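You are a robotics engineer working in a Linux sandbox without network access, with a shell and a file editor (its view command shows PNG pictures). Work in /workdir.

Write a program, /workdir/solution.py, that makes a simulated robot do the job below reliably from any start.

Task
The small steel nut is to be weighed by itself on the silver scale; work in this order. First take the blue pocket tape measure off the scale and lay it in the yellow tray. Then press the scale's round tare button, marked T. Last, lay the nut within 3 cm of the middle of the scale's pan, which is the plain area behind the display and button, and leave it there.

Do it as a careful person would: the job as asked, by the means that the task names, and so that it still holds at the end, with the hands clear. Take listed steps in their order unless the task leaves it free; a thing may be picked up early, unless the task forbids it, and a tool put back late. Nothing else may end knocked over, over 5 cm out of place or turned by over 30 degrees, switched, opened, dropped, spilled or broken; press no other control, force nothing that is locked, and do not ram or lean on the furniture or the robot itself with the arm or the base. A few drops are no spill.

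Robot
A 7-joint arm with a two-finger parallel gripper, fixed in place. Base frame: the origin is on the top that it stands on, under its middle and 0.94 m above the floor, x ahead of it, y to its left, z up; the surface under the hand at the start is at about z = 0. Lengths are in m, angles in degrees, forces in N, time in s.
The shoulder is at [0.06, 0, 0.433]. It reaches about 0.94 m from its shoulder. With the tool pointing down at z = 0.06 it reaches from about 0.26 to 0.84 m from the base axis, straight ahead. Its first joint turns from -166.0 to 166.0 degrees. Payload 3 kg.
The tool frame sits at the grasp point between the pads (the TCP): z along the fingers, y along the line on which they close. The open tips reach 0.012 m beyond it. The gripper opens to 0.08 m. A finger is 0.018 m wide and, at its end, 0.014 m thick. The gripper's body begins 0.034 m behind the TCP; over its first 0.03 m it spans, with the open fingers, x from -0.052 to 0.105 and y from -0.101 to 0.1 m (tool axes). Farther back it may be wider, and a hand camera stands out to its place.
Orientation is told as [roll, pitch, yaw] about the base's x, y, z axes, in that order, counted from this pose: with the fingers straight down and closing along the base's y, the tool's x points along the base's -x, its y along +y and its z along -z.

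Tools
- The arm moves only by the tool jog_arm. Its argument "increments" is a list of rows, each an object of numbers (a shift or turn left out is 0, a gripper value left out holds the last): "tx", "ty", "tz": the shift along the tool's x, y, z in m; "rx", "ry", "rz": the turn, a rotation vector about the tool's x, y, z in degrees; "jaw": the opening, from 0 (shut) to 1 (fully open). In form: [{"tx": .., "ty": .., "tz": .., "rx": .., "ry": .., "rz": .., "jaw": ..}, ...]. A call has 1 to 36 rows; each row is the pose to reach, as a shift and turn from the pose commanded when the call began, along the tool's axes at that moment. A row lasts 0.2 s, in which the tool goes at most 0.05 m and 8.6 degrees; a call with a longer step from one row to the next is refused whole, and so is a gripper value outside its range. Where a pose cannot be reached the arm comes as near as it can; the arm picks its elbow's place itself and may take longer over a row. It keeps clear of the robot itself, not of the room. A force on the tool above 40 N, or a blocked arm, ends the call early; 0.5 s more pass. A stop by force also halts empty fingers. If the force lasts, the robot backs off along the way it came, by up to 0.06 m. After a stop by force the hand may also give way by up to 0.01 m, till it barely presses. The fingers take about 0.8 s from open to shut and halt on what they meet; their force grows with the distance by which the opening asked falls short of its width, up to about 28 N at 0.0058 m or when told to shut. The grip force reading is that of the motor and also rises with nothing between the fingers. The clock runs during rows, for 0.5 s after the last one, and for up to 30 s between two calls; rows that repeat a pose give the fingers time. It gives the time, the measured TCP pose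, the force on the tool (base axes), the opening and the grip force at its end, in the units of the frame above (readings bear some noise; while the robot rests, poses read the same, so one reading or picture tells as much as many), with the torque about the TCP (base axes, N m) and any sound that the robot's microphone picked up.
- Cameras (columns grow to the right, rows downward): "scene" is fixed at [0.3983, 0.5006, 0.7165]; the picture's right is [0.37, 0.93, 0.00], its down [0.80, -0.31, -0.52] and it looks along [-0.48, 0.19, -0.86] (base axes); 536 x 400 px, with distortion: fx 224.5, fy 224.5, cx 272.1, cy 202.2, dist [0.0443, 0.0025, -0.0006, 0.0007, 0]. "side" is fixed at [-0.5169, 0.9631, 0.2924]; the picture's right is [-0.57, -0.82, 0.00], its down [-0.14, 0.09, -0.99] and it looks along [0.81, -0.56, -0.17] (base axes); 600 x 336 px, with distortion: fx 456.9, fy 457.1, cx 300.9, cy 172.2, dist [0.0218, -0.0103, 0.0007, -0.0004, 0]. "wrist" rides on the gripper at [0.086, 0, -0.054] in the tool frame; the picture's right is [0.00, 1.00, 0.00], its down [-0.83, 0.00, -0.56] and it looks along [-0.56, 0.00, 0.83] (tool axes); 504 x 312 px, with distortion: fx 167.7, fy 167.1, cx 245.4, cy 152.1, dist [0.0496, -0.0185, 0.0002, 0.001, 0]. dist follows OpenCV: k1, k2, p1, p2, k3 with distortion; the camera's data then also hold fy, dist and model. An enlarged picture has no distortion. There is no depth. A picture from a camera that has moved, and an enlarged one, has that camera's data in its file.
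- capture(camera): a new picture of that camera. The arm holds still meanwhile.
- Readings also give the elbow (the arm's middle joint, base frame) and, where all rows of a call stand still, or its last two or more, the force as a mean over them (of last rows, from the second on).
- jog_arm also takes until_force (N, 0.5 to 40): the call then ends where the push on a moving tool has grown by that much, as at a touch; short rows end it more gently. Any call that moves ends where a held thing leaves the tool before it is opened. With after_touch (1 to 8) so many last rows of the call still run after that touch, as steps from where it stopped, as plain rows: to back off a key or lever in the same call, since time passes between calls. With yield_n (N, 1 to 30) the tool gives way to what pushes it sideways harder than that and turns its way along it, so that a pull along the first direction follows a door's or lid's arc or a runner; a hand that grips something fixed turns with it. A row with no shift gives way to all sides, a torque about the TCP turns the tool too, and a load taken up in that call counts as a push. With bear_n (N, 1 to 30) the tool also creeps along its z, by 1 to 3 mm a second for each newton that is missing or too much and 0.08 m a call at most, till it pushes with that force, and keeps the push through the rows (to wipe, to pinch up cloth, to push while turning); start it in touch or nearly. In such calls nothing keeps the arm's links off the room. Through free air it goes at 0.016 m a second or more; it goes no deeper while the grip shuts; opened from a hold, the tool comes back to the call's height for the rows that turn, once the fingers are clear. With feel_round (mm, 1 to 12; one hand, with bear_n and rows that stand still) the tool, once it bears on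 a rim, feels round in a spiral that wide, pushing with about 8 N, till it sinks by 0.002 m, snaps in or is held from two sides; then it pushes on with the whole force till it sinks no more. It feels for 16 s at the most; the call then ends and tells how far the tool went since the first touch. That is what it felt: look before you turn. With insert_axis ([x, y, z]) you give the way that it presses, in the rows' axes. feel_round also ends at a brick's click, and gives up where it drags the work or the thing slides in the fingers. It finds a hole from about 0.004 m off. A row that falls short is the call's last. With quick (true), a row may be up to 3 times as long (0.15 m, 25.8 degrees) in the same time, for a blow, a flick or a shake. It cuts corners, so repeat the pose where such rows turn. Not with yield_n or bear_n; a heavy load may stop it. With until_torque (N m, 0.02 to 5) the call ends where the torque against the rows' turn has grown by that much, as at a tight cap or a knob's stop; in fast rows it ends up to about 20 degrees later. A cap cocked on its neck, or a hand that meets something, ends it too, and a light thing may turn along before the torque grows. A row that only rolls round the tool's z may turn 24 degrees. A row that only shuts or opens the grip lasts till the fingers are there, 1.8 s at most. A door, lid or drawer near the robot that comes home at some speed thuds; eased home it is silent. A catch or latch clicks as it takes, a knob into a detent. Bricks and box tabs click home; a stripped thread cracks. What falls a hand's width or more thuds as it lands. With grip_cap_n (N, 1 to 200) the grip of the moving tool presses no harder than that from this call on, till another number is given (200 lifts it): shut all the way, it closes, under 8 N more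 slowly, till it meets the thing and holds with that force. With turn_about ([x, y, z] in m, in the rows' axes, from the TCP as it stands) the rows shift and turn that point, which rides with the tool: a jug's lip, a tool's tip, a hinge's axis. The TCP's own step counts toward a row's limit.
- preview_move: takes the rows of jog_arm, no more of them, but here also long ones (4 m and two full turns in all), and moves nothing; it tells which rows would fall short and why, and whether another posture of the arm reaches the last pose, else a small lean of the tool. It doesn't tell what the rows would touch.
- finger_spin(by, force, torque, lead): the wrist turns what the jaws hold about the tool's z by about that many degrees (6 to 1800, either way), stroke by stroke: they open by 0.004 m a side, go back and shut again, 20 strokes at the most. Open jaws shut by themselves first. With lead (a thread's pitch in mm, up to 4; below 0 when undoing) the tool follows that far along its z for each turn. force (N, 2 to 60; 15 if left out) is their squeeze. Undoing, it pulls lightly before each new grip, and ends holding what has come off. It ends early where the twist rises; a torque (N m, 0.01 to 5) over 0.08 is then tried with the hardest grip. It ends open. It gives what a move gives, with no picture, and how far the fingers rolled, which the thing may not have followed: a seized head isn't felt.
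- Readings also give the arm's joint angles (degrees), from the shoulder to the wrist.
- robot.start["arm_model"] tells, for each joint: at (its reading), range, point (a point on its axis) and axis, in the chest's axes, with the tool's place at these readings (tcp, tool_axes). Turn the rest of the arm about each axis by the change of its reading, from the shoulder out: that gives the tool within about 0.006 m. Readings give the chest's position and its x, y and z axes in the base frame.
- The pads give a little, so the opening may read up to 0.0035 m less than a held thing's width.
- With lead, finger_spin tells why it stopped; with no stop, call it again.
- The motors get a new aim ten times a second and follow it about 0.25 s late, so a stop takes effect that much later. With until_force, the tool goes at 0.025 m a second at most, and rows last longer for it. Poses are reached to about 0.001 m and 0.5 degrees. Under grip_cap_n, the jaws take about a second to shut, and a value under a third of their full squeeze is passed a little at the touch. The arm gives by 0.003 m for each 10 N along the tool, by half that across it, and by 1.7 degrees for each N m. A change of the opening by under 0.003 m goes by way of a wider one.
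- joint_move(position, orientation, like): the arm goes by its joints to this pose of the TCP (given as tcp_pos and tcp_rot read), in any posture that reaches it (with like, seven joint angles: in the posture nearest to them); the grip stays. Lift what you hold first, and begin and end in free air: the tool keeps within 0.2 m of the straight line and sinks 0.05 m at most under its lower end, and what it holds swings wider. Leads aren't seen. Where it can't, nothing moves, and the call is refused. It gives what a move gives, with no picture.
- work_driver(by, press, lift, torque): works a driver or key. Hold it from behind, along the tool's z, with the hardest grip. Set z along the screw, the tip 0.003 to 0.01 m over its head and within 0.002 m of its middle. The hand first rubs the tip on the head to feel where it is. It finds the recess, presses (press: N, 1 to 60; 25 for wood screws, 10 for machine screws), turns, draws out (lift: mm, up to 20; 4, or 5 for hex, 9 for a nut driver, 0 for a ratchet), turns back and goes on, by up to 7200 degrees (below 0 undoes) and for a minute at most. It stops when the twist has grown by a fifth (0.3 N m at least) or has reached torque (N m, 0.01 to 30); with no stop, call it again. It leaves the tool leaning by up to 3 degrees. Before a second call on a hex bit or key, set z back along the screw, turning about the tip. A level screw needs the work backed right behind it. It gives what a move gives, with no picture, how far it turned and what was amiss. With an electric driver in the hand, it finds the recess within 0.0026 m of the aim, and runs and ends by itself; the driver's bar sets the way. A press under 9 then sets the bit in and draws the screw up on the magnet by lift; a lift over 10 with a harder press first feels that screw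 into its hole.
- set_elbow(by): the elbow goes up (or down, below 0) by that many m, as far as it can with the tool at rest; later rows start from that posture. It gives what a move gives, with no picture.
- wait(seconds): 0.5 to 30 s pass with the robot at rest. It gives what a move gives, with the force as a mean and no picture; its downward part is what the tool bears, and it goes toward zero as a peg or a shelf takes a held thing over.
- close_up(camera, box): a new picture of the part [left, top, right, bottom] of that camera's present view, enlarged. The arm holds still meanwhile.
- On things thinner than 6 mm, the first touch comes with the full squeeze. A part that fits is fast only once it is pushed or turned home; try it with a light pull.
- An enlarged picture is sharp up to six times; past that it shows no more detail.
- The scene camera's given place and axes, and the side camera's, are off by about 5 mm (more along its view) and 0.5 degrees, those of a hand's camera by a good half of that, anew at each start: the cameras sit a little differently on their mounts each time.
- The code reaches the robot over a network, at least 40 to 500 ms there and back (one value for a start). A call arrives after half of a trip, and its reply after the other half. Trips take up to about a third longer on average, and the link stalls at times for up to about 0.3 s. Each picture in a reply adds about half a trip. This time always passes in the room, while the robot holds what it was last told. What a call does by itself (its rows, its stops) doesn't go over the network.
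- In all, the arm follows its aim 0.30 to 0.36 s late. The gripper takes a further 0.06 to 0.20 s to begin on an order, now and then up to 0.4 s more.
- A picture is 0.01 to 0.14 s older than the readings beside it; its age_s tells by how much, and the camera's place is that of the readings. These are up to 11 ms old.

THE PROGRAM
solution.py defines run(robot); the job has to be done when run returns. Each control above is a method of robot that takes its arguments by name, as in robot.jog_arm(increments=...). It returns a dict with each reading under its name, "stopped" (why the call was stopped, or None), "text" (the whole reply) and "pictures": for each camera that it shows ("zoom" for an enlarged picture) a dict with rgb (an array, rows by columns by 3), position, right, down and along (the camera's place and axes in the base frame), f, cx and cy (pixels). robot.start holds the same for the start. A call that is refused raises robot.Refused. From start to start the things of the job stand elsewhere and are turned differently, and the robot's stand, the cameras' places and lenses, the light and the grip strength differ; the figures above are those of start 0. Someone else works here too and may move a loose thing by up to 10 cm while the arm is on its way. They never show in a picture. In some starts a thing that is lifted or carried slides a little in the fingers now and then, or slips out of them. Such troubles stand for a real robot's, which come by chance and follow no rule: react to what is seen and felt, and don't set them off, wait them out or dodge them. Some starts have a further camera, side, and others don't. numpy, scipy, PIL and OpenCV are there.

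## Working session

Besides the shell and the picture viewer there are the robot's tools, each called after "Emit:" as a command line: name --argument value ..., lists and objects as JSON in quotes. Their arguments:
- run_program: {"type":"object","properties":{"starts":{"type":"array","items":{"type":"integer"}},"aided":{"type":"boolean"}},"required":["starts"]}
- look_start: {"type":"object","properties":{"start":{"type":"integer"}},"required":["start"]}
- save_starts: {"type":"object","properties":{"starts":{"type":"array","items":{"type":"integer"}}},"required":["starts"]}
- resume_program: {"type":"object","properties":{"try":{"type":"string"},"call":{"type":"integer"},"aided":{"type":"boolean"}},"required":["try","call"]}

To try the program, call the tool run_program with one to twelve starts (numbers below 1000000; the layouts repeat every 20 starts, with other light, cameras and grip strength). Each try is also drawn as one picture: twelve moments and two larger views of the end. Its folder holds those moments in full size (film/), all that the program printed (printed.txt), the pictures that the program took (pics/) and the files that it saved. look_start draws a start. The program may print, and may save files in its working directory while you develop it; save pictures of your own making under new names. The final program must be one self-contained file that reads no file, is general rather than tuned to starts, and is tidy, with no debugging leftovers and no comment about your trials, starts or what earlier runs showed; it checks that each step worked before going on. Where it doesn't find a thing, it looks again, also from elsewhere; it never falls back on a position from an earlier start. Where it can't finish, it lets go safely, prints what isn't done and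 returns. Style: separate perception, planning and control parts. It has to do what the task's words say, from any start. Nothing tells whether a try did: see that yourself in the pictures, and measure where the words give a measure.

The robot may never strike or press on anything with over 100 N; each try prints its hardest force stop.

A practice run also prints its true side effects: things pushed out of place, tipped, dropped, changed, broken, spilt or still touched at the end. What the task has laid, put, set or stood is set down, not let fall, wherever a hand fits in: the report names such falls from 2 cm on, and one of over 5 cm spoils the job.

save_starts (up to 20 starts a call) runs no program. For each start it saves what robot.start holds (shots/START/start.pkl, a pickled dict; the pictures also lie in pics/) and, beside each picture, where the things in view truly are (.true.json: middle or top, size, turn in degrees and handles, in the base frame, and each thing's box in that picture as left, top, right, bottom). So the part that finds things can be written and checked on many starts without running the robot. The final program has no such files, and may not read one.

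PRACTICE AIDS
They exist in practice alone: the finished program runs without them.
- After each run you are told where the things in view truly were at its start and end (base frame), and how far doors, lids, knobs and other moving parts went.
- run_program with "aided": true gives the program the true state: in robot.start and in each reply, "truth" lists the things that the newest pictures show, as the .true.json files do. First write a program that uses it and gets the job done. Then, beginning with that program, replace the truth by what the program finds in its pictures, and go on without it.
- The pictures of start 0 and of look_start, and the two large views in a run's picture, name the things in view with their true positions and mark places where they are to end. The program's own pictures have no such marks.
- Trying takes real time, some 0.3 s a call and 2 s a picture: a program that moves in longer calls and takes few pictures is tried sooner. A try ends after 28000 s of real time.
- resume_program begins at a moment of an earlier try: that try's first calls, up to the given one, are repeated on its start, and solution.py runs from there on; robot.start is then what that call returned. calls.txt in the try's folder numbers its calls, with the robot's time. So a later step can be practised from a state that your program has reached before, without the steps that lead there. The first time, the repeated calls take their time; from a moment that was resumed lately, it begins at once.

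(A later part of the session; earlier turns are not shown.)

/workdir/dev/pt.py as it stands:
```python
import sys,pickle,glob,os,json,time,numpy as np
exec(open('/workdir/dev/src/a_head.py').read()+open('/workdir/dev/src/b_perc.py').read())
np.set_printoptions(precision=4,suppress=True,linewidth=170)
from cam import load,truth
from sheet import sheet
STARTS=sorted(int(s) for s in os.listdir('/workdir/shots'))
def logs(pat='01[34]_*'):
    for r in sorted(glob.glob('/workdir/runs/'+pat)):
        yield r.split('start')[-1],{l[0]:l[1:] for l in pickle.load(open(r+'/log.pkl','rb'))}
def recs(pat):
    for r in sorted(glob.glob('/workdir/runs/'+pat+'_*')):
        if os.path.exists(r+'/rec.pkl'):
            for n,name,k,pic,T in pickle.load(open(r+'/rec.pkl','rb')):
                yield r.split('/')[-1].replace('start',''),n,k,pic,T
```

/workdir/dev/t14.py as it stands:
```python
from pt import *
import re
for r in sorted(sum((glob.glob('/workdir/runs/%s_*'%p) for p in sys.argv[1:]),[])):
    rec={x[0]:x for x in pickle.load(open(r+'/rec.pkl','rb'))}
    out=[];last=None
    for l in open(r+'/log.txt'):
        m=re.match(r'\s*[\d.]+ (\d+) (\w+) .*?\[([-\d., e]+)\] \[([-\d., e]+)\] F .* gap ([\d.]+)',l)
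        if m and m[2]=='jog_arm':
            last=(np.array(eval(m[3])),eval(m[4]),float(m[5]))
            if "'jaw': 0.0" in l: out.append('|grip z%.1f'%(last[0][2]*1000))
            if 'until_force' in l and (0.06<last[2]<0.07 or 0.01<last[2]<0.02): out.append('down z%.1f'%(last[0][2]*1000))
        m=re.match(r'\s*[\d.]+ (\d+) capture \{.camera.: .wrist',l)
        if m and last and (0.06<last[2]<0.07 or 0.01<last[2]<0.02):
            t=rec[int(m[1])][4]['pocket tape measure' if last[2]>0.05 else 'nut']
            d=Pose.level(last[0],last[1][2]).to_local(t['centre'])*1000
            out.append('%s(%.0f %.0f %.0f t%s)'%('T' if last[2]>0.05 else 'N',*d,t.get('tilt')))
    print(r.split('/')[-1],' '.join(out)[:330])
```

Emit:
run_program --starts '[159,160,161,162,163,164,165,166,167,168]' --aided true

```text
start 159: the program ran to its end; ended at 149 s after 92 calls; force stops 0; side effects: none; picture: runs/019_start159/film.png
truly, at the start (base frame, m): pocket tape measure middle [0.717, 0.193, 0.034], turned 180.0 degrees; yellow to test tray top [0.318, 0.289, 0.002], turned 11.0 degrees; parts scale tare button middle [0.665, 0.296, 0.019], slid to -0.0 (shut 0.0, open 0.002); nut middle [0.58, 0.3, 0.004], turned 180.0 degrees; parts scale pan top [0.72, 0.192, 0.018], turned 180.0 degrees; paper towel roll middle [0.434, -0.146, 0.105], turned 180.0 degrees; long cardboard box middle [0.505, -0.31, 0.068], turned 172.0 degrees; laptop lead middle [0.646, -0.192, 0.005]; laptop power supply middle [0.22, -0.19, 0.014], turned 180.0 degrees; work glove middle [0.572, 0.036, 0.011]; right monitor screen middle [0.589, -0.458, 0.402], turned to 2.9 degrees (shut -4.0, open 14.0); right monitor middle [0.586, -0.482, 0.172], turned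 173.0 degrees; pack of surface wipes middle [0.12, -0.325, 0.027], turned -176.0 degrees
truly, at the end (base frame, m): pocket tape measure middle [0.311, 0.288, 0.02], turned 180.0 degrees; yellow to test tray top [0.318, 0.289, 0.002], turned 11.0 degrees; parts scale tare button middle [0.665, 0.296, 0.019], slid to -0.0 (shut 0.0, open 0.002); nut middle [0.72, 0.192, 0.022], turned -164.0 degrees; parts scale pan top [0.72, 0.192, 0.018], turned 180.0 degrees; yellow tray middle [0.318, 0.289, 0.018], turned 11.0 degrees; work glove middle [0.572, 0.036, 0.011]
truly, parts that move: parts scale tare button slides from 0 (shut) to 2 (open) mm: -0 at the start, -0 to 2 on the way, -0 at the end; right monitor screen turns from -4 (shut) to 14 (open) degrees: 2.9 at the start, 2.9 to 2.9 on the way, 2.9 at the end; pull-out desk tray slides from 0 (shut) to 250 (open) mm: 0 at the start, 0 to 0 on the way, 0 at the end; laptop lid turns from 0 (shut) to 125 (open) degrees: 96 at the start, 96 to 96 on the way, 96 at the end
 141.8 Done: the tape measure is in the tray, the scale is tared, and the nut lies on its pan.
 148.7 calls 92 pics 34 previews 5 real 194 cpu 6

start 160: the program ran to its end; ended at 154 s after 118 calls; force stops 0; side effects: none; picture: runs/019_start160/film.png
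truly, at the start (base frame, m): pocket tape measure middle [0.335, 0.679, 0.034], turned -135.0 degrees; yellow to test tray top [0.044, 0.46, 0.002], turned -53.0 degrees; parts scale tare button middle [0.225, 0.715, 0.019], slid to -0.0 (shut 0.0, open 0.002); nut middle [0.163, 0.658, 0.004], turned -135.0 degrees; parts scale pan top [0.338, 0.68, 0.018], turned -135.0 degrees; yellow tray middle [0.044, 0.46, 0.018], turned -53.0 degrees
truly, at the end (base frame, m): pocket tape measure middle [0.038, 0.454, 0.02], turned -135.0 degrees; yellow to test tray top [0.044, 0.46, 0.002], turned -53.0 degrees; parts scale tare button middle [0.225, 0.715, 0.019], slid to -0.0 (shut 0.0, open 0.002); nut middle [0.34, 0.696, 0.022], turned -172.0 degrees; parts scale pan top [0.338, 0.68, 0.018], turned -135.0 degrees; yellow tray middle [0.044, 0.46, 0.018], turned -53.0 degrees; work glove middle [0.343, 0.465, 0.011]; paper towel roll middle [0.375, 0.24, 0.105], turned -135.0 degrees; parts scale middle [0.325, 0.693, 0.009], turned -135.0 degrees; pull-out desk tray middle [0.326, 0.608, -0.099], slid to 0.0 (shut 0.0, open 0.25)
truly, parts that move: parts scale tare button slides from 0 (shut) to 2 (open) mm: -0 at the start, -0 to 2 on the way, -0 at the end; pull-out desk tray slides from 0 (shut) to 250 (open) mm: 0 at the start, 0 to 0 on the way, 0 at the end; laptop lid turns from 0 (shut) to 125 (open) degrees: 96 at the start, 96 to 96 on the way, 96 at the end
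 148.2 Done: the tape measure is in the tray, the scale is tared, and the nut lies on its pan.
 153.9 calls 118 pics 40 previews 13 real 217 cpu 8

start 161: the program ran to its end; ended at 167 s after 127 calls; force stops 0; side effects: none; picture: runs/019_start161/film.png
truly, at the start (base frame, m): pocket tape measure middle [0.441, 0.643, 0.034], turned -135.0 degrees; yellow to test tray top [0.19, 0.259, 0.002], turned -171.0 degrees; parts scale tare button middle [0.331, 0.68, 0.019], slid to -0.0 (shut 0.0, open 0.002); nut middle [0.269, 0.622, 0.004], turned -135.0 degrees; parts scale pan top [0.444, 0.645, 0.018], turned -135.0 degrees; yellow tray middle [0.19, 0.259, 0.018], turned -171.0 degrees
truly, at the end (base frame, m): pocket tape measure middle [0.188, 0.258, 0.02], turned -175.0 degrees; yellow to test tray top [0.189, 0.259, 0.002], turned -171.0 degrees; parts scale tare button middle [0.331, 0.68, 0.019], slid to -0.0 (shut 0.0, open 0.002); nut middle [0.448, 0.645, 0.022], turned -121.0 degrees; parts scale pan top [0.444, 0.645, 0.018], turned -135.0 degrees; yellow tray middle [0.189, 0.259, 0.018], turned -171.0 degrees; paper towel roll middle [0.481, 0.204, 0.105], turned -135.0 degrees; laptop power supply middle [0.361, 0.021, 0.014], turned -135.0 degrees; work glove middle [0.449, 0.43, 0.011]
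truly, parts that move: parts scale tare button slides from 0 (shut) to 2 (open) mm: -0 at the start, -0 to 2 on the way, -0 at the end; laptop lid turns from 0 (shut) to 125 (open) degrees: 96 at the start, 96 to 96 on the way, 96 at the end
 114.1 Trying again to lay the nut on the middle of the pan: it slipped out of the fingers.
 162.0 Done: the tape measure is in the tray, the scale is tared, and the nut lies on its pan.
 166.9 calls 127 pics 44 previews 11 real 234 cpu 7

start 162: the program ran to its end; ended at 128 s after 101 calls; force stops 0; side effects: none; picture: runs/019_start162/film.png
truly, at the start (base frame, m): pocket tape measure middle [0.441, 0.643, 0.034], turned -135.0 degrees; yellow to test tray top [0.156, 0.556, 0.002], turned 130.0 degrees; parts scale tare button middle [0.331, 0.68, 0.019], slid to -0.0 (shut 0.0, open 0.002); nut middle [0.269, 0.622, 0.004], turned -135.0 degrees; parts scale pan top [0.444, 0.645, 0.018], turned -135.0 degrees; paper towel roll middle [0.481, 0.204, 0.105], turned -135.0 degrees; work glove middle [0.449, 0.43, 0.011]; yellow tray middle [0.156, 0.556, 0.018], turned 130.0 degrees; parts scale middle [0.431, 0.658, 0.009], turned -135.0 degrees
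truly, at the end (base frame, m): pocket tape measure middle [0.15, 0.553, 0.02], turned -135.0 degrees; yellow to test tray top [0.156, 0.557, 0.002], turned 130.0 degrees; parts scale tare button middle [0.331, 0.68, 0.019], slid to -0.0 (shut 0.0, open 0.002); nut middle [0.444, 0.645, 0.022], turned -121.0 degrees; parts scale pan top [0.444, 0.645, 0.018], turned -135.0 degrees; yellow tray middle [0.156, 0.557, 0.018], turned 130.0 degrees; parts scale middle [0.431, 0.658, 0.009], turned -135.0 degrees; work glove middle [0.449, 0.43, 0.011]; pull-out desk tray middle [0.432, 0.572, -0.099], slid to 0.0 (shut 0.0, open 0.25)
truly, parts that move: parts scale tare button slides from 0 (shut) to 2 (open) mm: -0 at the start, -0 to 2 on the way, -0 at the end; pull-out desk tray slides from 0 (shut) to 250 (open) mm: 0 at the start, 0 to 0 on the way, 0 at the end; laptop lid turns from 0 (shut) to 125 (open) degrees: 96 at the start, 96 to 96 on the way, 96 at the end
 123.9 Done: the tape measure is in the tray, the scale is tared, and the nut lies on its pan.
 128.1 calls 101 pics 40 previews 6 real 176 cpu 7

start 163: the program ran to its end; ended at 140 s after 101 calls; force stops 0; side effects: none; picture: runs/019_start163/film.png
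truly, at the start (base frame, m): pocket tape measure middle [0.405, 0.608, 0.034], turned -135.0 degrees; yellow to test tray top [0.159, 0.292, 0.002], turned 79.0 degrees; parts scale tare button middle [0.296, 0.644, 0.019], slid to -0.0 (shut 0.0, open 0.002); nut middle [0.233, 0.587, 0.004], turned -135.0 degrees; parts scale pan top [0.408, 0.61, 0.018], turned -135.0 degrees; paper towel roll middle [0.445, 0.169, 0.105], turned -135.0 degrees; work glove middle [0.414, 0.395, 0.011]; laptop lead middle [0.628, 0.286, 0.005]; long cardboard box middle [0.612, 0.103, 0.068], turned -143.0 degrees; yellow tray middle [0.159, 0.292, 0.018], turned 79.0 degrees; parts scale middle [0.396, 0.622, 0.009], turned -135.0 degrees; right monitor screen middle [0.776, 0.057, 0.402], turned to 2.9 degrees (shut -4.0, open 14.0); laptop lid middle [0.674, 0.687, 0.159], turned to 96.0 degrees (shut 0.0, open 125.0)
truly, at the end (base frame, m): pocket tape measure middle [0.147, 0.29, 0.02], turned -156.0 degrees; yellow to test tray top [0.159, 0.292, 0.002], turned 79.0 degrees; parts scale tare button middle [0.296, 0.644, 0.019], slid to -0.0 (shut 0.0, open 0.002); nut middle [0.408, 0.61, 0.022], turned -119.0 degrees; parts scale pan top [0.408, 0.61, 0.018], turned -135.0 degrees; yellow tray middle [0.159, 0.292, 0.018], turned 79.0 degrees; paper towel roll middle [0.445, 0.169, 0.105], turned -135.0 degrees; work glove middle [0.414, 0.395, 0.011]
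truly, parts that move: parts scale tare button slides from 0 (shut) to 2 (open) mm: -0 at the start, -0 to 2 on the way, -0 at the end; right monitor screen turns from -4 (shut) to 14 (open) degrees: 2.9 at the start, 2.9 to 2.9 on the way, 2.9 at the end; laptop lid turns from 0 (shut) to 125 (open) degrees: 96 at the start, 96 to 96 on the way, 96 at the end; pull-out desk tray slides from 0 (shut) to 250 (open) mm: 0 at the start, 0 to 0 on the way, 0 at the end
 133.6 Done: the tape measure is in the tray, the scale is tared, and the nut lies on its pan.
 139.5 calls 101 pics 37 previews 8 real 195 cpu 6

start 164: the program ran to its end; ended at 174 s after 107 calls; force stops 0; side effects: none; picture: runs/019_start164/film.png
truly, at the start (base frame, m): pocket tape measure middle [0.405, 0.608, 0.034], turned -135.0 degrees; yellow to test tray top [0.035, 0.397, 0.002], turned 98.0 degrees; parts scale tare button middle [0.296, 0.644, 0.019], slid to -0.0 (shut 0.0, open 0.002); nut middle [0.233, 0.587, 0.004], turned -135.0 degrees; parts scale pan top [0.408, 0.61, 0.018], turned -135.0 degrees; paper towel roll middle [0.445, 0.169, 0.105], turned -135.0 degrees; work glove middle [0.414, 0.395, 0.011]; long cardboard box middle [0.612, 0.103, 0.068], turned -143.0 degrees; laptop lead middle [0.628, 0.286, 0.005]; laptop power supply middle [0.325, -0.014, 0.014], turned -135.0 degrees; parts scale middle [0.396, 0.622, 0.009], turned -135.0 degrees; pull-out desk tray middle [0.397, 0.537, -0.099], slid to 0.0 (shut 0.0, open 0.25); yellow tray middle [0.035, 0.397, 0.018], turned 98.0 degrees
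truly, at the end (base frame, m): pocket tape measure middle [0.027, 0.391, 0.02], turned -135.0 degrees; yellow to test tray top [0.035, 0.397, 0.002], turned 98.0 degrees; parts scale tare button middle [0.296, 0.644, 0.019], slid to -0.0 (shut 0.0, open 0.002); nut middle [0.41, 0.607, 0.022], turned -120.0 degrees; parts scale pan top [0.408, 0.61, 0.018], turned -135.0 degrees; yellow tray middle [0.035, 0.397, 0.018], turned 98.0 degrees; work glove middle [0.414, 0.395, 0.011]
truly, parts that move: parts scale tare button slides from 0 (shut) to 2 (open) mm: -0 at the start, -0 to 2 on the way, -0 at the end; pull-out desk tray slides from 0 (shut) to 250 (open) mm: 0 at the start, 0 to 0 on the way, 0 at the end; laptop lid turns from 0 (shut) to 125 (open) degrees: 96 at the start, 96 to 96 on the way, 96 at the end
 165.9 Done: the tape measure is in the tray, the scale is tared, and the nut lies on its pan.
 173.4 calls 107 pics 41 previews 7 real 221 cpu 6

start 165: the program ran to its end; ended at 122 s after 92 calls; force stops 0; side effects: none; picture: runs/019_start165/film.png
truly, at the start (base frame, m): pocket tape measure middle [0.406, 0.608, 0.034], turned -135.0 degrees; yellow to test tray top [0.107, 0.419, 0.002], turned -23.0 degrees; parts scale tare button middle [0.296, 0.644, 0.019], slid to -0.0 (shut 0.0, open 0.002); nut middle [0.233, 0.587, 0.004], turned -135.0 degrees; parts scale pan top [0.409, 0.61, 0.018], turned -135.0 degrees; work glove middle [0.414, 0.395, 0.011]; paper towel roll middle [0.445, 0.169, 0.105], turned -135.0 degrees; yellow tray middle [0.107, 0.419, 0.018], turned -23.0 degrees; parts scale middle [0.396, 0.622, 0.009], turned -135.0 degrees
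truly, at the end (base frame, m): pocket tape measure middle [0.102, 0.412, 0.02], turned -135.0 degrees; yellow to test tray top [0.107, 0.419, 0.002], turned -23.0 degrees; parts scale tare button middle [0.296, 0.644, 0.019], slid to -0.0 (shut 0.0, open 0.002); nut middle [0.412, 0.608, 0.022], turned -120.0 degrees; parts scale pan top [0.409, 0.61, 0.018], turned -135.0 degrees; yellow tray middle [0.107, 0.419, 0.018], turned -23.0 degrees; work glove middle [0.414, 0.395, 0.011]; parts scale middle [0.396, 0.622, 0.009], turned -135.0 degrees; paper towel roll middle [0.445, 0.169, 0.105], turned -135.0 degrees
truly, parts that move: parts scale tare button slides from 0 (shut) to 2 (open) mm: -0 at the start, -0 to 2 on the way, -0 at the end; laptop lid turns from 0 (shut) to 125 (open) degrees: 96 at the start, 96 to 96 on the way, 96 at the end
 117.5 Done: the tape measure is in the tray, the scale is tared, and the nut lies on its pan.
 121.7 calls 92 pics 34 previews 7 real 174 cpu 6

start 166: the program ran to its end; ended at 171 s after 113 calls; force stops 0; side effects: none; picture: runs/019_start166/film.png
truly, at the start (base frame, m): pocket tape measure middle [0.405, 0.679, 0.034], turned -135.0 degrees; yellow to test tray top [0.036, 0.459, 0.002], turned -21.0 degrees; parts scale tare button middle [0.296, 0.715, 0.019], slid to -0.0 (shut 0.0, open 0.002); nut middle [0.233, 0.658, 0.004], turned -135.0 degrees; parts scale pan top [0.408, 0.68, 0.018], turned -135.0 degrees; yellow tray middle [0.036, 0.459, 0.018], turned -21.0 degrees
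truly, at the end (base frame, m): pocket tape measure middle [0.023, 0.446, 0.02], turned -135.0 degrees; yellow to test tray top [0.036, 0.459, 0.002], turned -21.0 degrees; parts scale tare button middle [0.296, 0.715, 0.019], slid to -0.0 (shut 0.0, open 0.002); nut middle [0.406, 0.694, 0.022], turned -118.0 degrees; parts scale pan top [0.408, 0.68, 0.018], turned -135.0 degrees; yellow tray middle [0.036, 0.459, 0.018], turned -21.0 degrees; work glove middle [0.414, 0.465, 0.011]
truly, parts that move: parts scale tare button slides from 0 (shut) to 2 (open) mm: -0 at the start, -0 to 2 on the way, -0 at the end; pull-out desk tray slides from 0 (shut) to 250 (open) mm: 0 at the start, 0 to 0 on the way, 0 at the end; laptop lid turns from 0 (shut) to 125 (open) degrees: 96 at the start, 96 to 96 on the way, 96 at the end
 163.4 Done: the tape measure is in the tray, the scale is tared, and the nut lies on its pan.
 170.4 calls 113 pics 41 previews 12 real 235 cpu 7

start 167: the program ran to its end; ended at 163 s after 105 calls; force stops 0; side effects: none; picture: runs/019_start167/film.png
truly, at the start (base frame, m): pocket tape measure middle [0.335, 0.608, 0.034], turned -135.0 degrees; yellow to test tray top [-0.006, 0.352, 0.002], turned -34.0 degrees; parts scale tare button middle [0.225, 0.644, 0.019], slid to -0.0 (shut 0.0, open 0.002); nut middle [0.163, 0.587, 0.004], turned -135.0 degrees; parts scale pan top [0.338, 0.61, 0.018], turned -135.0 degrees; work glove middle [0.343, 0.395, 0.011]; paper towel roll middle [0.375, 0.169, 0.105], turned -135.0 degrees; parts scale middle [0.325, 0.622, 0.009], turned -135.0 degrees; laptop lead middle [0.558, 0.286, 0.005]; pull-out desk tray middle [0.326, 0.537, -0.099], slid to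 0.0 (shut 0.0, open 0.25); long cardboard box middle [0.541, 0.103, 0.068], turned -143.0 degrees; yellow tray middle [-0.006, 0.352, 0.018], turned -34.0 degrees; laptop lid middle [0.604, 0.687, 0.159], turned to 96.0 degrees (shut 0.0, open 125.0)
truly, at the end (base frame, m): pocket tape measure middle [-0.01, 0.353, 0.02], turned -135.0 degrees; yellow to test tray top [-0.006, 0.352, 0.002], turned -34.0 degrees; parts scale tare button middle [0.225, 0.644, 0.019], slid to -0.0 (shut 0.0, open 0.002); nut middle [0.339, 0.61, 0.022], turned -173.0 degrees; parts scale pan top [0.338, 0.61, 0.018], turned -135.0 degrees; yellow tray middle [-0.006, 0.352, 0.018], turned -34.0 degrees; work glove middle [0.343, 0.395, 0.011]; paper towel roll middle [0.375, 0.169, 0.105], turned -135.0 degrees
truly, parts that move: parts scale tare button slides from 0 (shut) to 2 (open) mm: -0 at the start, -0 to 2 on the way, -0 at the end; pull-out desk tray slides from 0 (shut) to 250 (open) mm: 0 at the start, 0 to 0 on the way, 0 at the end; laptop lid turns from 0 (shut) to 125 (open) degrees: 96 at the start, 96 to 96 on the way, 96 at the end
 156.1 Done: the tape measure is in the tray, the scale is tared, and the nut lies on its pan.
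 163.3 calls 105 pics 44 previews 6 real 220 cpu 8

start 168: the program ran to its end; ended at 128 s after 96 calls; force stops 0; side effects: none; picture: runs/019_start168/film.png
truly, at the start (base frame, m): pocket tape measure middle [0.37, 0.714, 0.034], turned -135.0 degrees; yellow to test tray top [0.163, 0.348, 0.002], turned -114.0 degrees; parts scale tare button middle [0.261, 0.75, 0.019], slid to -0.0 (shut 0.0, open 0.002); nut middle [0.198, 0.693, 0.004], turned -135.0 degrees; parts scale pan top [0.373, 0.716, 0.018], turned -135.0 degrees; paper towel roll middle [0.41, 0.275, 0.105], turned -135.0 degrees; work glove middle [0.378, 0.501, 0.011]; long cardboard box middle [0.576, 0.209, 0.068], turned -143.0 degrees; yellow tray middle [0.163, 0.348, 0.018], turned -114.0 degrees; laptop lead middle [0.593, 0.392, 0.005]; laptop power supply middle [0.29, 0.092, 0.014], turned -135.0 degrees; right monitor screen middle [0.74, 0.163, 0.402], turned to 2.9 degrees (shut -4.0, open 14.0)
truly, at the end (base frame, m): pocket tape measure middle [0.158, 0.346, 0.02], turned -135.0 degrees; yellow to test tray top [0.163, 0.348, 0.002], turned -114.0 degrees; parts scale tare button middle [0.261, 0.75, 0.019], slid to -0.0 (shut 0.0, open 0.002); nut middle [0.371, 0.714, 0.022], turned -174.0 degrees; parts scale pan top [0.373, 0.716, 0.018], turned -135.0 degrees; yellow tray middle [0.163, 0.348, 0.018], turned -114.0 degrees; paper towel roll middle [0.41, 0.275, 0.105], turned -135.0 degrees; work glove middle [0.378, 0.501, 0.011]; laptop power supply middle [0.29, 0.092, 0.014], turned -135.0 degrees
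truly, parts that move: parts scale tare button slides from 0 (shut) to 2 (open) mm: -0 at the start, -0 to 2 on the way, -0 at the end; right monitor screen turns from -4 (shut) to 14 (open) degrees: 2.9 at the start, 2.9 to 2.9 on the way, 2.9 at the end; pull-out desk tray slides from 0 (shut) to 250 (open) mm: 0 at the start, 0 to 0 on the way, 0 at the end; laptop lid turns from 0 (shut) to 125 (open) degrees: 96 at the start, 96 to 96 on the way, 96 at the end
 122.5 Done: the tape measure is in the tray, the scale is tared, and the nut lies on its pan.
 128.1 calls 96 pics 35 previews 8 real 178 cpu 6
```

```bash
cd /workdir; for s in 160 166; do echo == $s; tail -42 runs/019_start$s/log.txt | cut -c1-190; done
```

```text
== 160
 114.8 90 close_up {'camera': 'wrist', 'box': [177, 140, 313, 224]}
 114.8       measure_nut [0.1642 0.6578 0.004 ] yaw 43.7 tilt 0.0 err [-0.7  1.   0. ] -1.3 truetilt 0
 116.4 91 jog_arm 1 {} {'jaw': 0.42500000000000004} [0.1637, 0.6564, 0.0363] [0.0, 0.1, 105.6] F [-0.16, 0.04, -0.02] gap 0.0342   
 120.4 92 jog_arm 19 {'until_force': 3}  [0.1639, 0.6556, 0.0123] [0.0, 0.1, 105.1] F [-0.2, 1.5, 0.9] gap 0.0342 stopped in row 17: the force on the tool changed by as much as was asked; th
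 121.8 93 jog_arm 3 {}  [0.1636, 0.6552, 0.0135] [0.0, 0.1, 105.1] F [0.11, -0.09, 0.26] gap 0.0342   
 123.1 94 jog_arm 1 {} {'jaw': 0.0} [0.1636, 0.6552, 0.0135] [0.0, 0.1, 105.1] F [0.05, 0.15, 0.0] gap 0.0153   
 123.1 95 preview_move every row is in reach
 128.2 96 jog_arm 21 {}  [0.3395, 0.6778, 0.0425] [0.2, -0.3, 67.8] F [0.46, 0.1, -0.16] gap 0.0153   
 128.2 97 capture {'camera': 'wrist'}
 128.2       measure_scale [0.3413 0.6948 0.018 ] yaw -127.5 tilt 0.0 err [-12.8  -8.1   0. ] 7.5 truetilt None
 128.2       measure_tray None
 128.2 98 preview_move every row is in reach
 130.3 99 jog_arm 5 {}  [0.34, 0.6946, 0.0419] [-0.1, 0.3, 67.8] F [-0.23, 0.37, -0.03] gap 0.0153   
 130.3 100 capture {'camera': 'wrist'}
 130.3       measure_scale [0.3385 0.6839 0.018 ] yaw -132.7 tilt 0.0 err [-3.1 -2.4  0. ] 2.3 truetilt None
 130.3       measure_tray None
 133.6 101 jog_arm 18 {'until_force': 3}  [0.3395, 0.6936, 0.0315] [-0.1, 0.2, 67.8] F [0.5, -1.0, 0.0] gap 0.0153 stopped in row 12: the force on the tool changed by as much as was asked; t
 134.8 102 jog_arm 1 {} {'jaw': 0.42500000000000004} [0.3395, 0.6934, 0.0314] [-0.1, 0.2, 67.8] F [-0.03, 0.03, 0.16] gap 0.0339   
 136.9 103 jog_arm 7 {}  [0.3398, 0.6925, 0.1252] [-0.1, 0.2, 67.8] F [-0.23, 0.04, 0.13] gap 0.0339   
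 138.3 104 jog_arm 1 {} {'jaw': 1.0} [0.3397, 0.6925, 0.125] [-0.1, 0.2, 67.8] F [-0.16, -0.05, -0.22] gap 0.08   
 139.7 105 jog_arm 3 {}  [0.3412, 0.6952, 0.1078] [-0.1, -0.1, 68.3] F [0.1, 0.14, 0.12] gap 0.08   
 139.7 106 close_up {'camera': 'wrist', 'box': [196, 112, 295, 173]}
 139.7       measure_nut [0.3419 0.695  0.022 ] yaw 10.8 tilt 0.0 err [-1.8  1.3 -0. ] 2.8 truetilt 0
 142.0 107 jog_arm 7 {}  [0.2406, 0.731, 0.1253] [0.3, -0.2, 76.1] F [-0.42, 0.03, -0.11] gap 0.08   
 142.0 108 close_up {'camera': 'wrist', 'box': [155, 76, 336, 188]}
 142.0       measure_scale [0.3396 0.6778 0.018 ] yaw -134.6 tilt 0.0 err [ 0.4  2.7 -0. ] 0.4 truetilt None
 143.7 109 jog_arm 3 {}  [0.2416, 0.7276, 0.1255] [-0.2, 0.4, 76.1] F [0.02, -0.18, -0.14] gap 0.08   
 143.7 110 close_up {'camera': 'wrist', 'box': [156, 78, 335, 190]}
 143.7       measure_scale [0.3405 0.679  0.018 ] yaw -134.2 tilt 0.0 err [-1.1  2.5 -0. ] 0.8 truetilt None
 144.8 111 jog_arm 1 {} {'jaw': 1.0} [0.2416, 0.7276, 0.1255] [-0.1, 0.4, 76.0] F [-0.17, -0.06, 0.24] gap 0.08   
 148.2 112 jog_arm 13 {}  [0.0415, 0.456, 0.1208] [-0.1, 0.1, 92.1] F [-0.08, 0.02, 0.14] gap 0.08   
 148.2 113 close_up {'camera': 'wrist', 'box': [153, 77, 337, 191]}
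 148.2       measure_tape [0.0422 0.4551 0.019 ] yaw 46.7 tilt 0.0 err [-3.8  2.2 -1. ] 1.7 truetilt 0
 148.2 114 capture {'camera': 'wrist'}
 148.2       measure_scale None
 148.2       measure_tray [0.0466 0.4555 0.    ] yaw 36.3 tilt 0.0 err [ 5.2 -0.6 -2. ] -0.7 truetilt None
 148.2 PRINT Done: the tape measure is in the tray, the scale is tared, and the nut lies on its pan.
 149.7 115 jog_arm 1 {} {'jaw': 1.0} [0.0416, 0.4561, 0.1208] [-0.1, 0.1, 92.1] F [-0.06, 0.08, -0.13] gap 0.08   
 151.0 116 jog_arm 3 {}  [0.0415, 0.4561, 0.1248] [-0.1, 0.1, 92.1] F [-0.05, -0.3, -0.03] gap 0.08   
 152.0 117 jog_arm 1 {} {'jaw': 1.0} [0.0415, 0.4561, 0.1248] [-0.1, 0.1, 92.1] F [0.28, 0.11, 0.05] gap 0.08   
 153.9 118 jog_arm 6 {}  [0.0416, 0.4555, 0.1994] [-0.1, -0.1, 92.1] F [0.04, 0.11, 0.19] gap 0.08   
 153.9 PRINT calls 118 pics 40 previews 13 real 217 cpu 8
== 166
 122.8       measure_nut [0.2339 0.6569 0.004 ] yaw 45.5 tilt 0.0 err [0.1 1.4 0. ] 0.5 truetilt 0
 125.5 85 jog_arm 7 {}  [0.2333, 0.6572, 0.0367] [0.0, 0.2, 46.7] F [0.14, -0.03, -0.61] gap 0.0799   
 127.2 86 jog_arm 1 {} {'jaw': 0.42500000000000004} [0.2333, 0.6573, 0.0368] [0.0, 0.2, 46.7] F [-0.07, -0.04, 0.01] gap 0.0342   
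 131.6 87 jog_arm 19 {'until_force': 3}  [0.2332, 0.6575, 0.0124] [0.0, 0.2, 46.7] F [-0.8, 0.2, 0.3] gap 0.0337 stopped in row 18: the force on the tool changed by as much as was asked; the
 133.1 88 jog_arm 3 {}  [0.2331, 0.6575, 0.0133] [0.0, 0.2, 46.7] F [0.09, -0.24, -0.12] gap 0.034   
 134.6 89 jog_arm 1 {} {'jaw': 0.0} [0.2331, 0.6575, 0.0133] [0.0, 0.2, 46.7] F [-0.25, -0.3, 0.11] gap 0.0155   
 134.6 90 preview_move every row is in reach
 139.8 91 jog_arm 20 {}  [0.4093, 0.6786, 0.0415] [0.1, 0.0, 62.8] F [0.29, 0.11, -0.02] gap 0.0155   
 139.8 92 capture {'camera': 'wrist'}
 139.8       measure_scale [0.407 0.693 0.018] yaw -129.0 tilt 0.0 err [-8.5 -9.9  0. ] 6.0 truetilt None
 139.8       measure_tray None
 139.8 93 preview_move every row is in reach
 142.4 94 jog_arm 5 {}  [0.4057, 0.6933, 0.0425] [0.0, 0.5, 63.3] F [0.04, -0.09, 0.22] gap 0.0155   
 142.4 95 capture {'camera': 'wrist'}
 142.4       measure_scale [0.4056 0.6847 0.018 ] yaw -133.0 tilt 0.0 err [-1.6 -5.1  0. ] 2.0 truetilt None
 142.4       measure_tray None
 146.3 96 jog_arm 19 {'until_force': 3}  [0.4061, 0.6937, 0.0312] [0.1, 0.0, 63.3] F [-0.5, -0.6, 0.0] gap 0.0155 stopped in row 13: the force on the tool changed by as much as was asked; th
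 148.0 97 jog_arm 1 {} {'jaw': 0.42500000000000004} [0.4061, 0.6937, 0.0311] [0.1, 0.0, 63.3] F [-0.18, 0.25, 0.07] gap 0.0335   
 150.3 98 jog_arm 7 {}  [0.4068, 0.6934, 0.1253] [0.1, 0.0, 63.3] F [0.17, 0.11, -0.19] gap 0.0335   
 151.8 99 jog_arm 1 {} {'jaw': 1.0} [0.4067, 0.6934, 0.1252] [0.1, 0.0, 63.3] F [-0.05, 0.02, 0.02] gap 0.0797   
 153.3 100 jog_arm 3 {}  [0.4047, 0.6889, 0.108] [0.1, 0.0, 63.3] F [0.12, 0.14, -0.09] gap 0.0797   
 153.3 101 close_up {'camera': 'wrist', 'box': [197, 117, 294, 178]}
 153.3       measure_nut [0.4076 0.6936 0.022 ] yaw 5.5 tilt 0.0 err [-0.4  1.6 -0. ] 3.5 truetilt 0
 156.1 102 jog_arm 7 {}  [0.3061, 0.7297, 0.1258] [-0.3, 0.1, 71.5] F [-0.19, 0.21, 0.13] gap 0.0797   
 156.1 103 close_up {'camera': 'wrist', 'box': [157, 80, 336, 191]}
 156.1       measure_scale [0.4101 0.6781 0.018 ] yaw -134.1 tilt 0.0 err [-0.2  2.9 -0. ] 0.9 truetilt None
 158.1 104 jog_arm 3 {}  [0.3117, 0.7272, 0.1249] [-0.3, 0.1, 71.0] F [-0.02, 0.22, -0.21] gap 0.0797   
 158.1 105 close_up {'camera': 'wrist', 'box': [156, 78, 336, 190]}
 158.1       measure_scale [0.4091 0.6772 0.018 ] yaw -134.6 tilt 0.0 err [ 1.2  2.7 -0. ] 0.4 truetilt None
 159.7 106 jog_arm 1 {} {'jaw': 1.0} [0.3116, 0.7272, 0.1249] [-0.3, 0.1, 71.0] F [-0.15, 0.02, 0.33] gap 0.0797   
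 163.4 107 jog_arm 14 {}  [0.026, 0.4448, 0.1204] [0.0, -0.3, 94.2] F [-0.32, 0.02, 0.09] gap 0.0797   
 163.4 108 close_up {'camera': 'wrist', 'box': [153, 80, 336, 194]}
 163.4       measure_tape [0.0273 0.4464 0.019 ] yaw 47.0 tilt 0.0 err [-3.3  2.7 -1. ] 2.0 truetilt 0
 163.4 109 capture {'camera': 'wrist'}
 163.4       measure_scale None
 163.4       measure_tray [0.0386 0.4517 0.    ] yaw 69.4 tilt 0.0 err [ 5.1 -5.9 -2. ] 0.4 truetilt None
 163.4 PRINT Done: the tape measure is in the tray, the scale is tared, and the nut lies on its pan.
 165.6 110 jog_arm 1 {} {'jaw': 1.0} [0.0261, 0.4448, 0.1204] [0.0, -0.3, 94.1] F [-0.08, -0.08, 0.01] gap 0.0797   
 167.1 111 jog_arm 3 {}  [0.0262, 0.4455, 0.1254] [0.0, -0.3, 94.2] F [0.02, -0.24, -0.07] gap 0.0797   
 168.2 112 jog_arm 1 {} {'jaw': 1.0} [0.0262, 0.4455, 0.1254] [0.0, -0.3, 94.1] F [0.08, 0.06, 0.15] gap 0.0797   
 170.4 113 jog_arm 6 {}  [0.0265, 0.4455, 0.2005] [0.3, -0.2, 94.1] F [0.07, -0.48, 0.1] gap 0.0797   
 170.4 PRINT calls 113 pics 41 previews 12 real 235 cpu 7
```

```bash
cd /workdir; grep -H -A1 "bear_n" runs/019_*/log.txt | sed 's/runs\///; s/\/log.txt//' | cut -c1-330 | head -8; grep -H "bear_n" runs/019_*/log.txt | sed 's/runs\///; s/\/log.txt//' | cut -c1-200;  grep -H measure_held runs/019_*/log.txt | sed 's/runs\///; s/\/log.txt//' | cut -c1-170; cd dev; python t14.py 019
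```

```text
019_start159:  91.0 54 jog_arm 10 {'bear_n': 4}  [0.6668, 0.2975, 0.0308] [0.0, 0.2, 24.1] F [-1.29, -0.69, 2.77] gap 0.0   ['heard: click']
019_start159-  91.0 time_s: 91.0 | tcp_pos: [0.6668, 0.2975, 0.0308] | tcp_rot: [0.0, 0.2, 24.1] | contact_force: [-2.7, -1.3, 4.8] | mean force: [-1.29, -0.69, 2.77] | torque: [0.0, 0.01, -0.02] | finger_gap: 0.0 | gripper_force: 17.7 | joint angles: [24.7, 60.0, 1.5, 88.0, -2.4, 32.3, 3.4] | elbow: [0.3446, 0.1344, 0.5193] | j
--
019_start160: 101.1 77 jog_arm 10 {'bear_n': 4}  [0.2268, 0.7126, 0.0308] [0.0, 0.0, 74.9] F [-0.21, -1.41, 2.58] gap 0.0   ['heard: click']
019_start160- 101.1 time_s: 101.1 | tcp_pos: [0.2268, 0.7126, 0.0308] | tcp_rot: [0.0, 0.0, 74.9] | contact_force: [-1.1, -2.0, 3.4] | mean force: [-0.21, -1.41, 2.58] | torque: [0.0, 0.04, 0.0] | finger_gap: 0.0 | gripper_force: 26.9 | joint angles: [75.5, 69.4, 1.8, 68.4, -2.5, 42.2, 3.2] | elbow: [0.14, 0.3156, 0.4644] | join
--
019_start161:  84.3 63 jog_arm 10 {'bear_n': 4}  [0.3316, 0.6757, 0.0306] [-0.1, 0.1, 66.4] F [-0.43, -1.51, 2.93] gap 0.0   ['heard: click']
019_start161-  84.3 time_s: 84.3 | tcp_pos: [0.3316, 0.6757, 0.0306] | tcp_rot: [-0.1, 0.1, 66.4] | contact_force: [-0.3, -2.8, 4.2] | mean force: [-0.43, -1.51, 2.93] | torque: [0.03, 0.02, -0.01] | finger_gap: 0.0 | gripper_force: 21.6 | joint angles: [65.4, 68.8, 3.6, 69.7, -5.2, 41.8, 4.3] | elbow: [0.1897, 0.2966, 0.4676] |
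019_start159:  91.0 54 jog_arm 10 {'bear_n': 4}  [0.6668, 0.2975, 0.0308] [0.0, 0.2, 24.1] F [-1.29, -0.69, 2.77] gap 0.0   ['heard: click']
019_start160: 101.1 77 jog_arm 10 {'bear_n': 4}  [0.2268, 0.7126, 0.0308] [0.0, 0.0, 74.9] F [-0.21, -1.41, 2.58] gap 0.0   ['heard: click']
019_start161:  84.3 63 jog_arm 10 {'bear_n': 4}  [0.3316, 0.6757, 0.0306] [-0.1, 0.1, 66.4] F [-0.43, -1.51, 2.93] gap 0.0   ['heard: click']
019_start162:  77.3 61 jog_arm 10 {'bear_n': 4}  [0.3295, 0.6765, 0.0307] [-0.2, -0.1, 66.9] F [-0.63, -1.48, 3.31] gap 0.0001   ['heard: click']
019_start163:  89.6 65 jog_arm 10 {'bear_n': 4}  [0.2942, 0.641, 0.0308] [-0.1, -0.1, 68.2] F [-0.37, -1.21, 3.01] gap 0.0002   ['heard: click']
019_start164:  96.7 57 jog_arm 10 {'bear_n': 4}  [0.2976, 0.6418, 0.0309] [-0.1, 0.0, 68.0] F [-0.56, -1.68, 3.21] gap 0.0   ['heard: click']
019_start165:  75.3 57 jog_arm 10 {'bear_n': 4}  [0.2977, 0.6396, 0.0309] [0.0, -0.1, 68.2] F [-0.35, -1.15, 3.25] gap 0.0002   ['heard: click']
019_start166: 102.4 67 jog_arm 10 {'bear_n': 4}  [0.2975, 0.7121, 0.0309] [-0.2, -0.1, 69.8] F [-0.37, -1.64, 3.01] gap 0.0003   ['heard: click']
019_start167: 101.9 65 jog_arm 10 {'bear_n': 4}  [0.2247, 0.643, 0.0307] [-0.1, -0.1, 73.3] F [-0.59, -1.29, 2.6] gap 0.0   ['heard: click']
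019_start168:  79.0 58 jog_arm 10 {'bear_n': 4}  [0.2606, 0.7521, 0.031] [0.0, 0.1, 72.7] F [0.46, -0.85, 3.29] gap 0.0   ['heard: click']
019_start159:  44.0       measure_held_tape [0.7349 0.2714 0.0328] yaw -0.2 tilt 0.0 err [-3.9  0.6 -1.2] -0.2 truetilt 0
019_start159:  46.4       measure_held_tape [0.7333 0.2715 0.0621] yaw -1.7 tilt 0.0 err [-3.3  0.5  0.1] -1.7 truetilt 0
019_start159:  57.6       measure_held_tape [0.3169 0.2874 0.0599] yaw -1.8 tilt 0.0 err [-4.9  0.6 -1.1] -1.8 truetilt 0
019_start160:  58.0       measure_held_tape [0.2996 0.7488 0.0355] yaw 44.4 tilt 0.0 err [-2.4  2.7  1.5] -0.6 truetilt 0
019_start160:  60.0       measure_held_tape [0.3002 0.7484 0.0623] yaw 42.9 tilt 0.2 err [-1.9  2.7  1.3] -2.1 truetilt 1
019_start160:  68.8       measure_held_tape [0.0456 0.4524 0.0591] yaw 42.1 tilt 0.4 err [-2.8  3.6  1.1] -2.9 truetilt 0
019_start160:  70.8       measure_held_tape [0.0422 0.4537 0.0619] yaw 42.7 tilt 0.1 err [-3.5  3.8  0.9] -2.3 truetilt 0
019_start161:  37.6       measure_held_tape [0.4474 0.6442 0.0292] yaw 44.6 tilt 0.0 err [-5.4  2.2 -4.8] -0.4 truetilt 0
019_start161:  39.5       measure_held_tape [0.4481 0.6435 0.0557] yaw 44.2 tilt 0.1 err [-4.6  2.5 -4.3] -0.8 truetilt 0
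019_start161:  50.5       measure_held_tape [0.1935 0.2718 0.0576] yaw 4.6 tilt 0.2 err [-6.4  1.7 -4.4] -0.4 truetilt 0
019_start161:  52.6       measure_held_tape [0.1939 0.2565 0.0556] yaw 4.3 tilt 0.3 err [-7.8  2.2 -4.4] -0.7 truetilt 0
019_start162:  39.0       measure_held_tape [0.4412 0.6449 0.0325] yaw 44.0 tilt 0.0 err [-1.5  0.2 -1.5] -1.0 truetilt 0
019_start162:  40.9       measure_held_tape [0.4407 0.6445 0.0599] yaw 44.0 tilt 0.0 err [-0.8  0.1 -1.1] -1.0 truetilt 0
019_start162:  48.0       measure_held_tape [0.1551 0.5475 0.06  ] yaw 43.8 tilt 0.0 err [-1.8 -0.3 -1. ] -1.2 truetilt 0
019_start162:  49.9       measure_held_tape [0.1501 0.5533 0.0598] yaw 43.6 tilt 0.0 err [-1.7 -0.2 -0.2] -1.4 truetilt 0
019_start163:  44.4       measure_held_tape [0.3542 0.6632 0.0347] yaw 43.7 tilt 0.0 err [-0.3  0.   0.7] -1.3 truetilt 0
019_start163:  46.4       measure_held_tape [0.3546 0.6617 0.0612] yaw 43.6 tilt 0.0 err [ 0.5 -0.1  1.2] -1.4 truetilt 0
019_start163:  56.9       measure_held_tape [0.1609 0.2936 0.0614] yaw 24.1 tilt 0.1 err [0.3 0.3 1.4] -0.9 truetilt 0
019_start163:  59.1       measure_held_tape [0.1457 0.2907 0.0627] yaw 24.2 tilt 0.1 err [0.4 0.1 1.7] -0.8 truetilt 0
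019_start164:  42.9       measure_held_tape [0.4069 0.609  0.0322] yaw 52.3 tilt 0.0 err [-1.3 -0.1 -1.8] 7.3 truetilt 0
019_start164:  45.5       measure_held_tape [0.4097 0.6082 0.0612] yaw 44.2 tilt 0.0 err [-4.2  2.5  0.2] -0.8 truetilt 0
019_start164:  57.4       measure_held_tape [0.0394 0.4046 0.0601] yaw 43.1 tilt 0.0 err [-4.2  2.   0.1] -1.9 truetilt 0
019_start164:  60.4       measure_held_tape [0.032  0.3938 0.0603] yaw 43.1 tilt 0.0 err [-4.8  2.3  0.3] -1.9 truetilt 0
019_start165:  34.1       measure_held_tape [0.4092 0.6008 0.0324] yaw 25.8 tilt 0.0 err [ 2.8  5.9 -1.6] -19.2 truetilt 0
019_start165:  36.0       measure_held_tape [0.4093 0.6059 0.0614] yaw 43.9 tilt 0.0 err [-1.6  3.1  1.4] -1.1 truetilt 0
019_start165:  43.8       measure_held_tape [0.1097 0.4132 0.0602] yaw 43.9 tilt 0.0 err [-2.8  2.5  1.2] -1.1 truetilt 0
019_start165:  45.7       measure_held_tape [0.1037 0.4089 0.0613] yaw 44.5 tilt 0.0 err [-2.5  2.7  1.3] -0.5 truetilt 0
019_start165:  47.5       measure_held_tape [0.1057 0.411  0.0616] yaw 43.4 tilt 0.0 err [-2.   3.3  0.6] -1.6 truetilt 0
019_start166:  51.2       measure_held_tape [0.3519 0.7325 0.0379] yaw 43.1 tilt 0.0 err [-1.   3.1  3.9] -1.9 truetilt 0
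019_start166:  53.6       measure_held_tape [0.3523 0.731  0.0646] yaw 43.5 tilt 0.0 err [-0.2  3.1  3.6] -1.5 truetilt 0
019_start166:  64.9       measure_held_tape [0.0327 0.4507 0.0636] yaw 43.8 tilt 0.2 err [-1.6  3.5  3.6] -1.2 truetilt 0
019_start166:  67.5       measure_held_tape [0.0274 0.4446 0.0648] yaw 44.0 tilt 0.3 err [-1.4  3.4  3.8] -1.0 truetilt 0
019_start167:  48.9       measure_held_tape [0.3374 0.6139 0.0287] yaw 44.4 tilt 0.0 err [-5.9 -1.1 -5.3] -0.6 truetilt 0
019_start167:  51.3       measure_held_tape [0.3375 0.6142 0.0553] yaw 44.0 tilt 0.0 err [-5.5 -0.5 -4.7] -1.0 truetilt 0
019_start167:  62.8       measure_held_tape [0.0061 0.3665 0.0549] yaw 43.5 tilt 0.0 err [-7.5 -0.3 -6.1] -1.5 truetilt 0
019_start167:  65.7       measure_held_tape [-0.0063  0.3583  0.055 ] yaw 43.8 tilt 0.0 err [-7.8 -1.1 -5. ] -1.2 truetilt 0
019_start168:  36.2       measure_held_tape [0.3725 0.7176 0.0325] yaw 43.5 tilt 0.0 err [-4.3  0.7 -1.5] -1.5 truetilt 0
019_start168:  38.1       measure_held_tape [0.3717 0.7166 0.0578] yaw 42.9 tilt 0.1 err [-3.7  0.1 -1.2] -2.1 truetilt 0
019_start168:  48.6       measure_held_tape [0.1685 0.3444 0.0581] yaw 43.5 tilt 0.1 err [-5.6  0.7 -1.9] -1.5 truetilt 0
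019_start168:  50.6       measure_held_tape [0.1603 0.3491 0.0581] yaw 43.3 tilt 0.4 err [-5.9  0.1 -1.9] -1.7 truetilt 0
019_start159 |grip z35.6 T(-5 1 -2 t0) T(-5 1 -3 t0) T(-6 1 -2 t0) down z21.5 |grip z65.6 |grip z13.0 N(-2 -0 -9 t1) down z31.0
019_start160 |grip z36.0 T(-5 1 -2 t0) T(-4 0 -2 t1) T(-4 1 -2 t0) T(-4 1 -2 t0) down z22.0 |grip z63.3 |grip z13.5 N(2 0 -10 t0) N(3 -0 -9 t0) down z31.5
019_start161 |grip z37.4 T(-4 1 -3 t0) T(-4 1 -4 t0) T(-4 0 -4 t0) T(-5 1 -4 t0) down z23.5 |grip z61.2 |grip z13.6 |grip z13.6 N(-0 -0 -9 t0) down z31.4
019_start162 |grip z35.5 T(-4 1 -1 t0) T(-3 1 -2 t0) T(-4 1 -2 t0) T(-4 1 -3 t0) down z21.1 |grip z61.9 |grip z13.5 N(3 0 -9 t0) down z31.3
019_start163 |grip z36.5 T(-4 1 -2 t0) T(-4 1 -3 t0) T(-3 1 -3 t0) T(-3 1 -3 t0) down z22.9 |grip z65.1 |grip z13.5 N(2 0 -9 t1) down z31.6
019_start164 |grip z35.7 T(-4 1 -2 t0) T(-5 2 -2 t0) T(-4 1 -3 t0) T(-5 1 -3 t0) down z21.8 |grip z63.4 |grip z14.0 N(-1 -0 -10 t0) down z32.1
019_start165 |grip z36.4 T(-3 1 -2 t0) T(-3 1 -3 t0) T(-4 0 -3 t0) T(-3 1 -3 t0) T(-3 1 -2 t0) down z22.3 |grip z63.3 |grip z13.1 N(1 0 -9 t0) down z31.3
019_start166 |grip z36.5 T(-6 1 -2 t0) T(-6 1 -2 t0) T(-5 1 -3 t0) T(-5 1 -3 t0) down z22.5 |grip z63.0 |grip z13.3 N(0 0 -10 t0) N(-0 -0 -10 t0) down z31.2
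019_start167 |grip z36.2 T(-3 0 -2 t0) T(-3 1 -3 t0) T(-3 1 -2 t0) T(-4 1 -3 t0) down z22.4 |grip z61.6 |grip z13.3 N(-1 1 -9 t0) down z31.4
019_start168 |grip z36.6 T(3 1 -3 t0) T(3 0 -3 t0) T(3 1 -3 t0) T(3 0 -3 t0) down z22.6 |grip z62.8 |grip z13.5 N(2 -0 -14 t0) down z35.2
```

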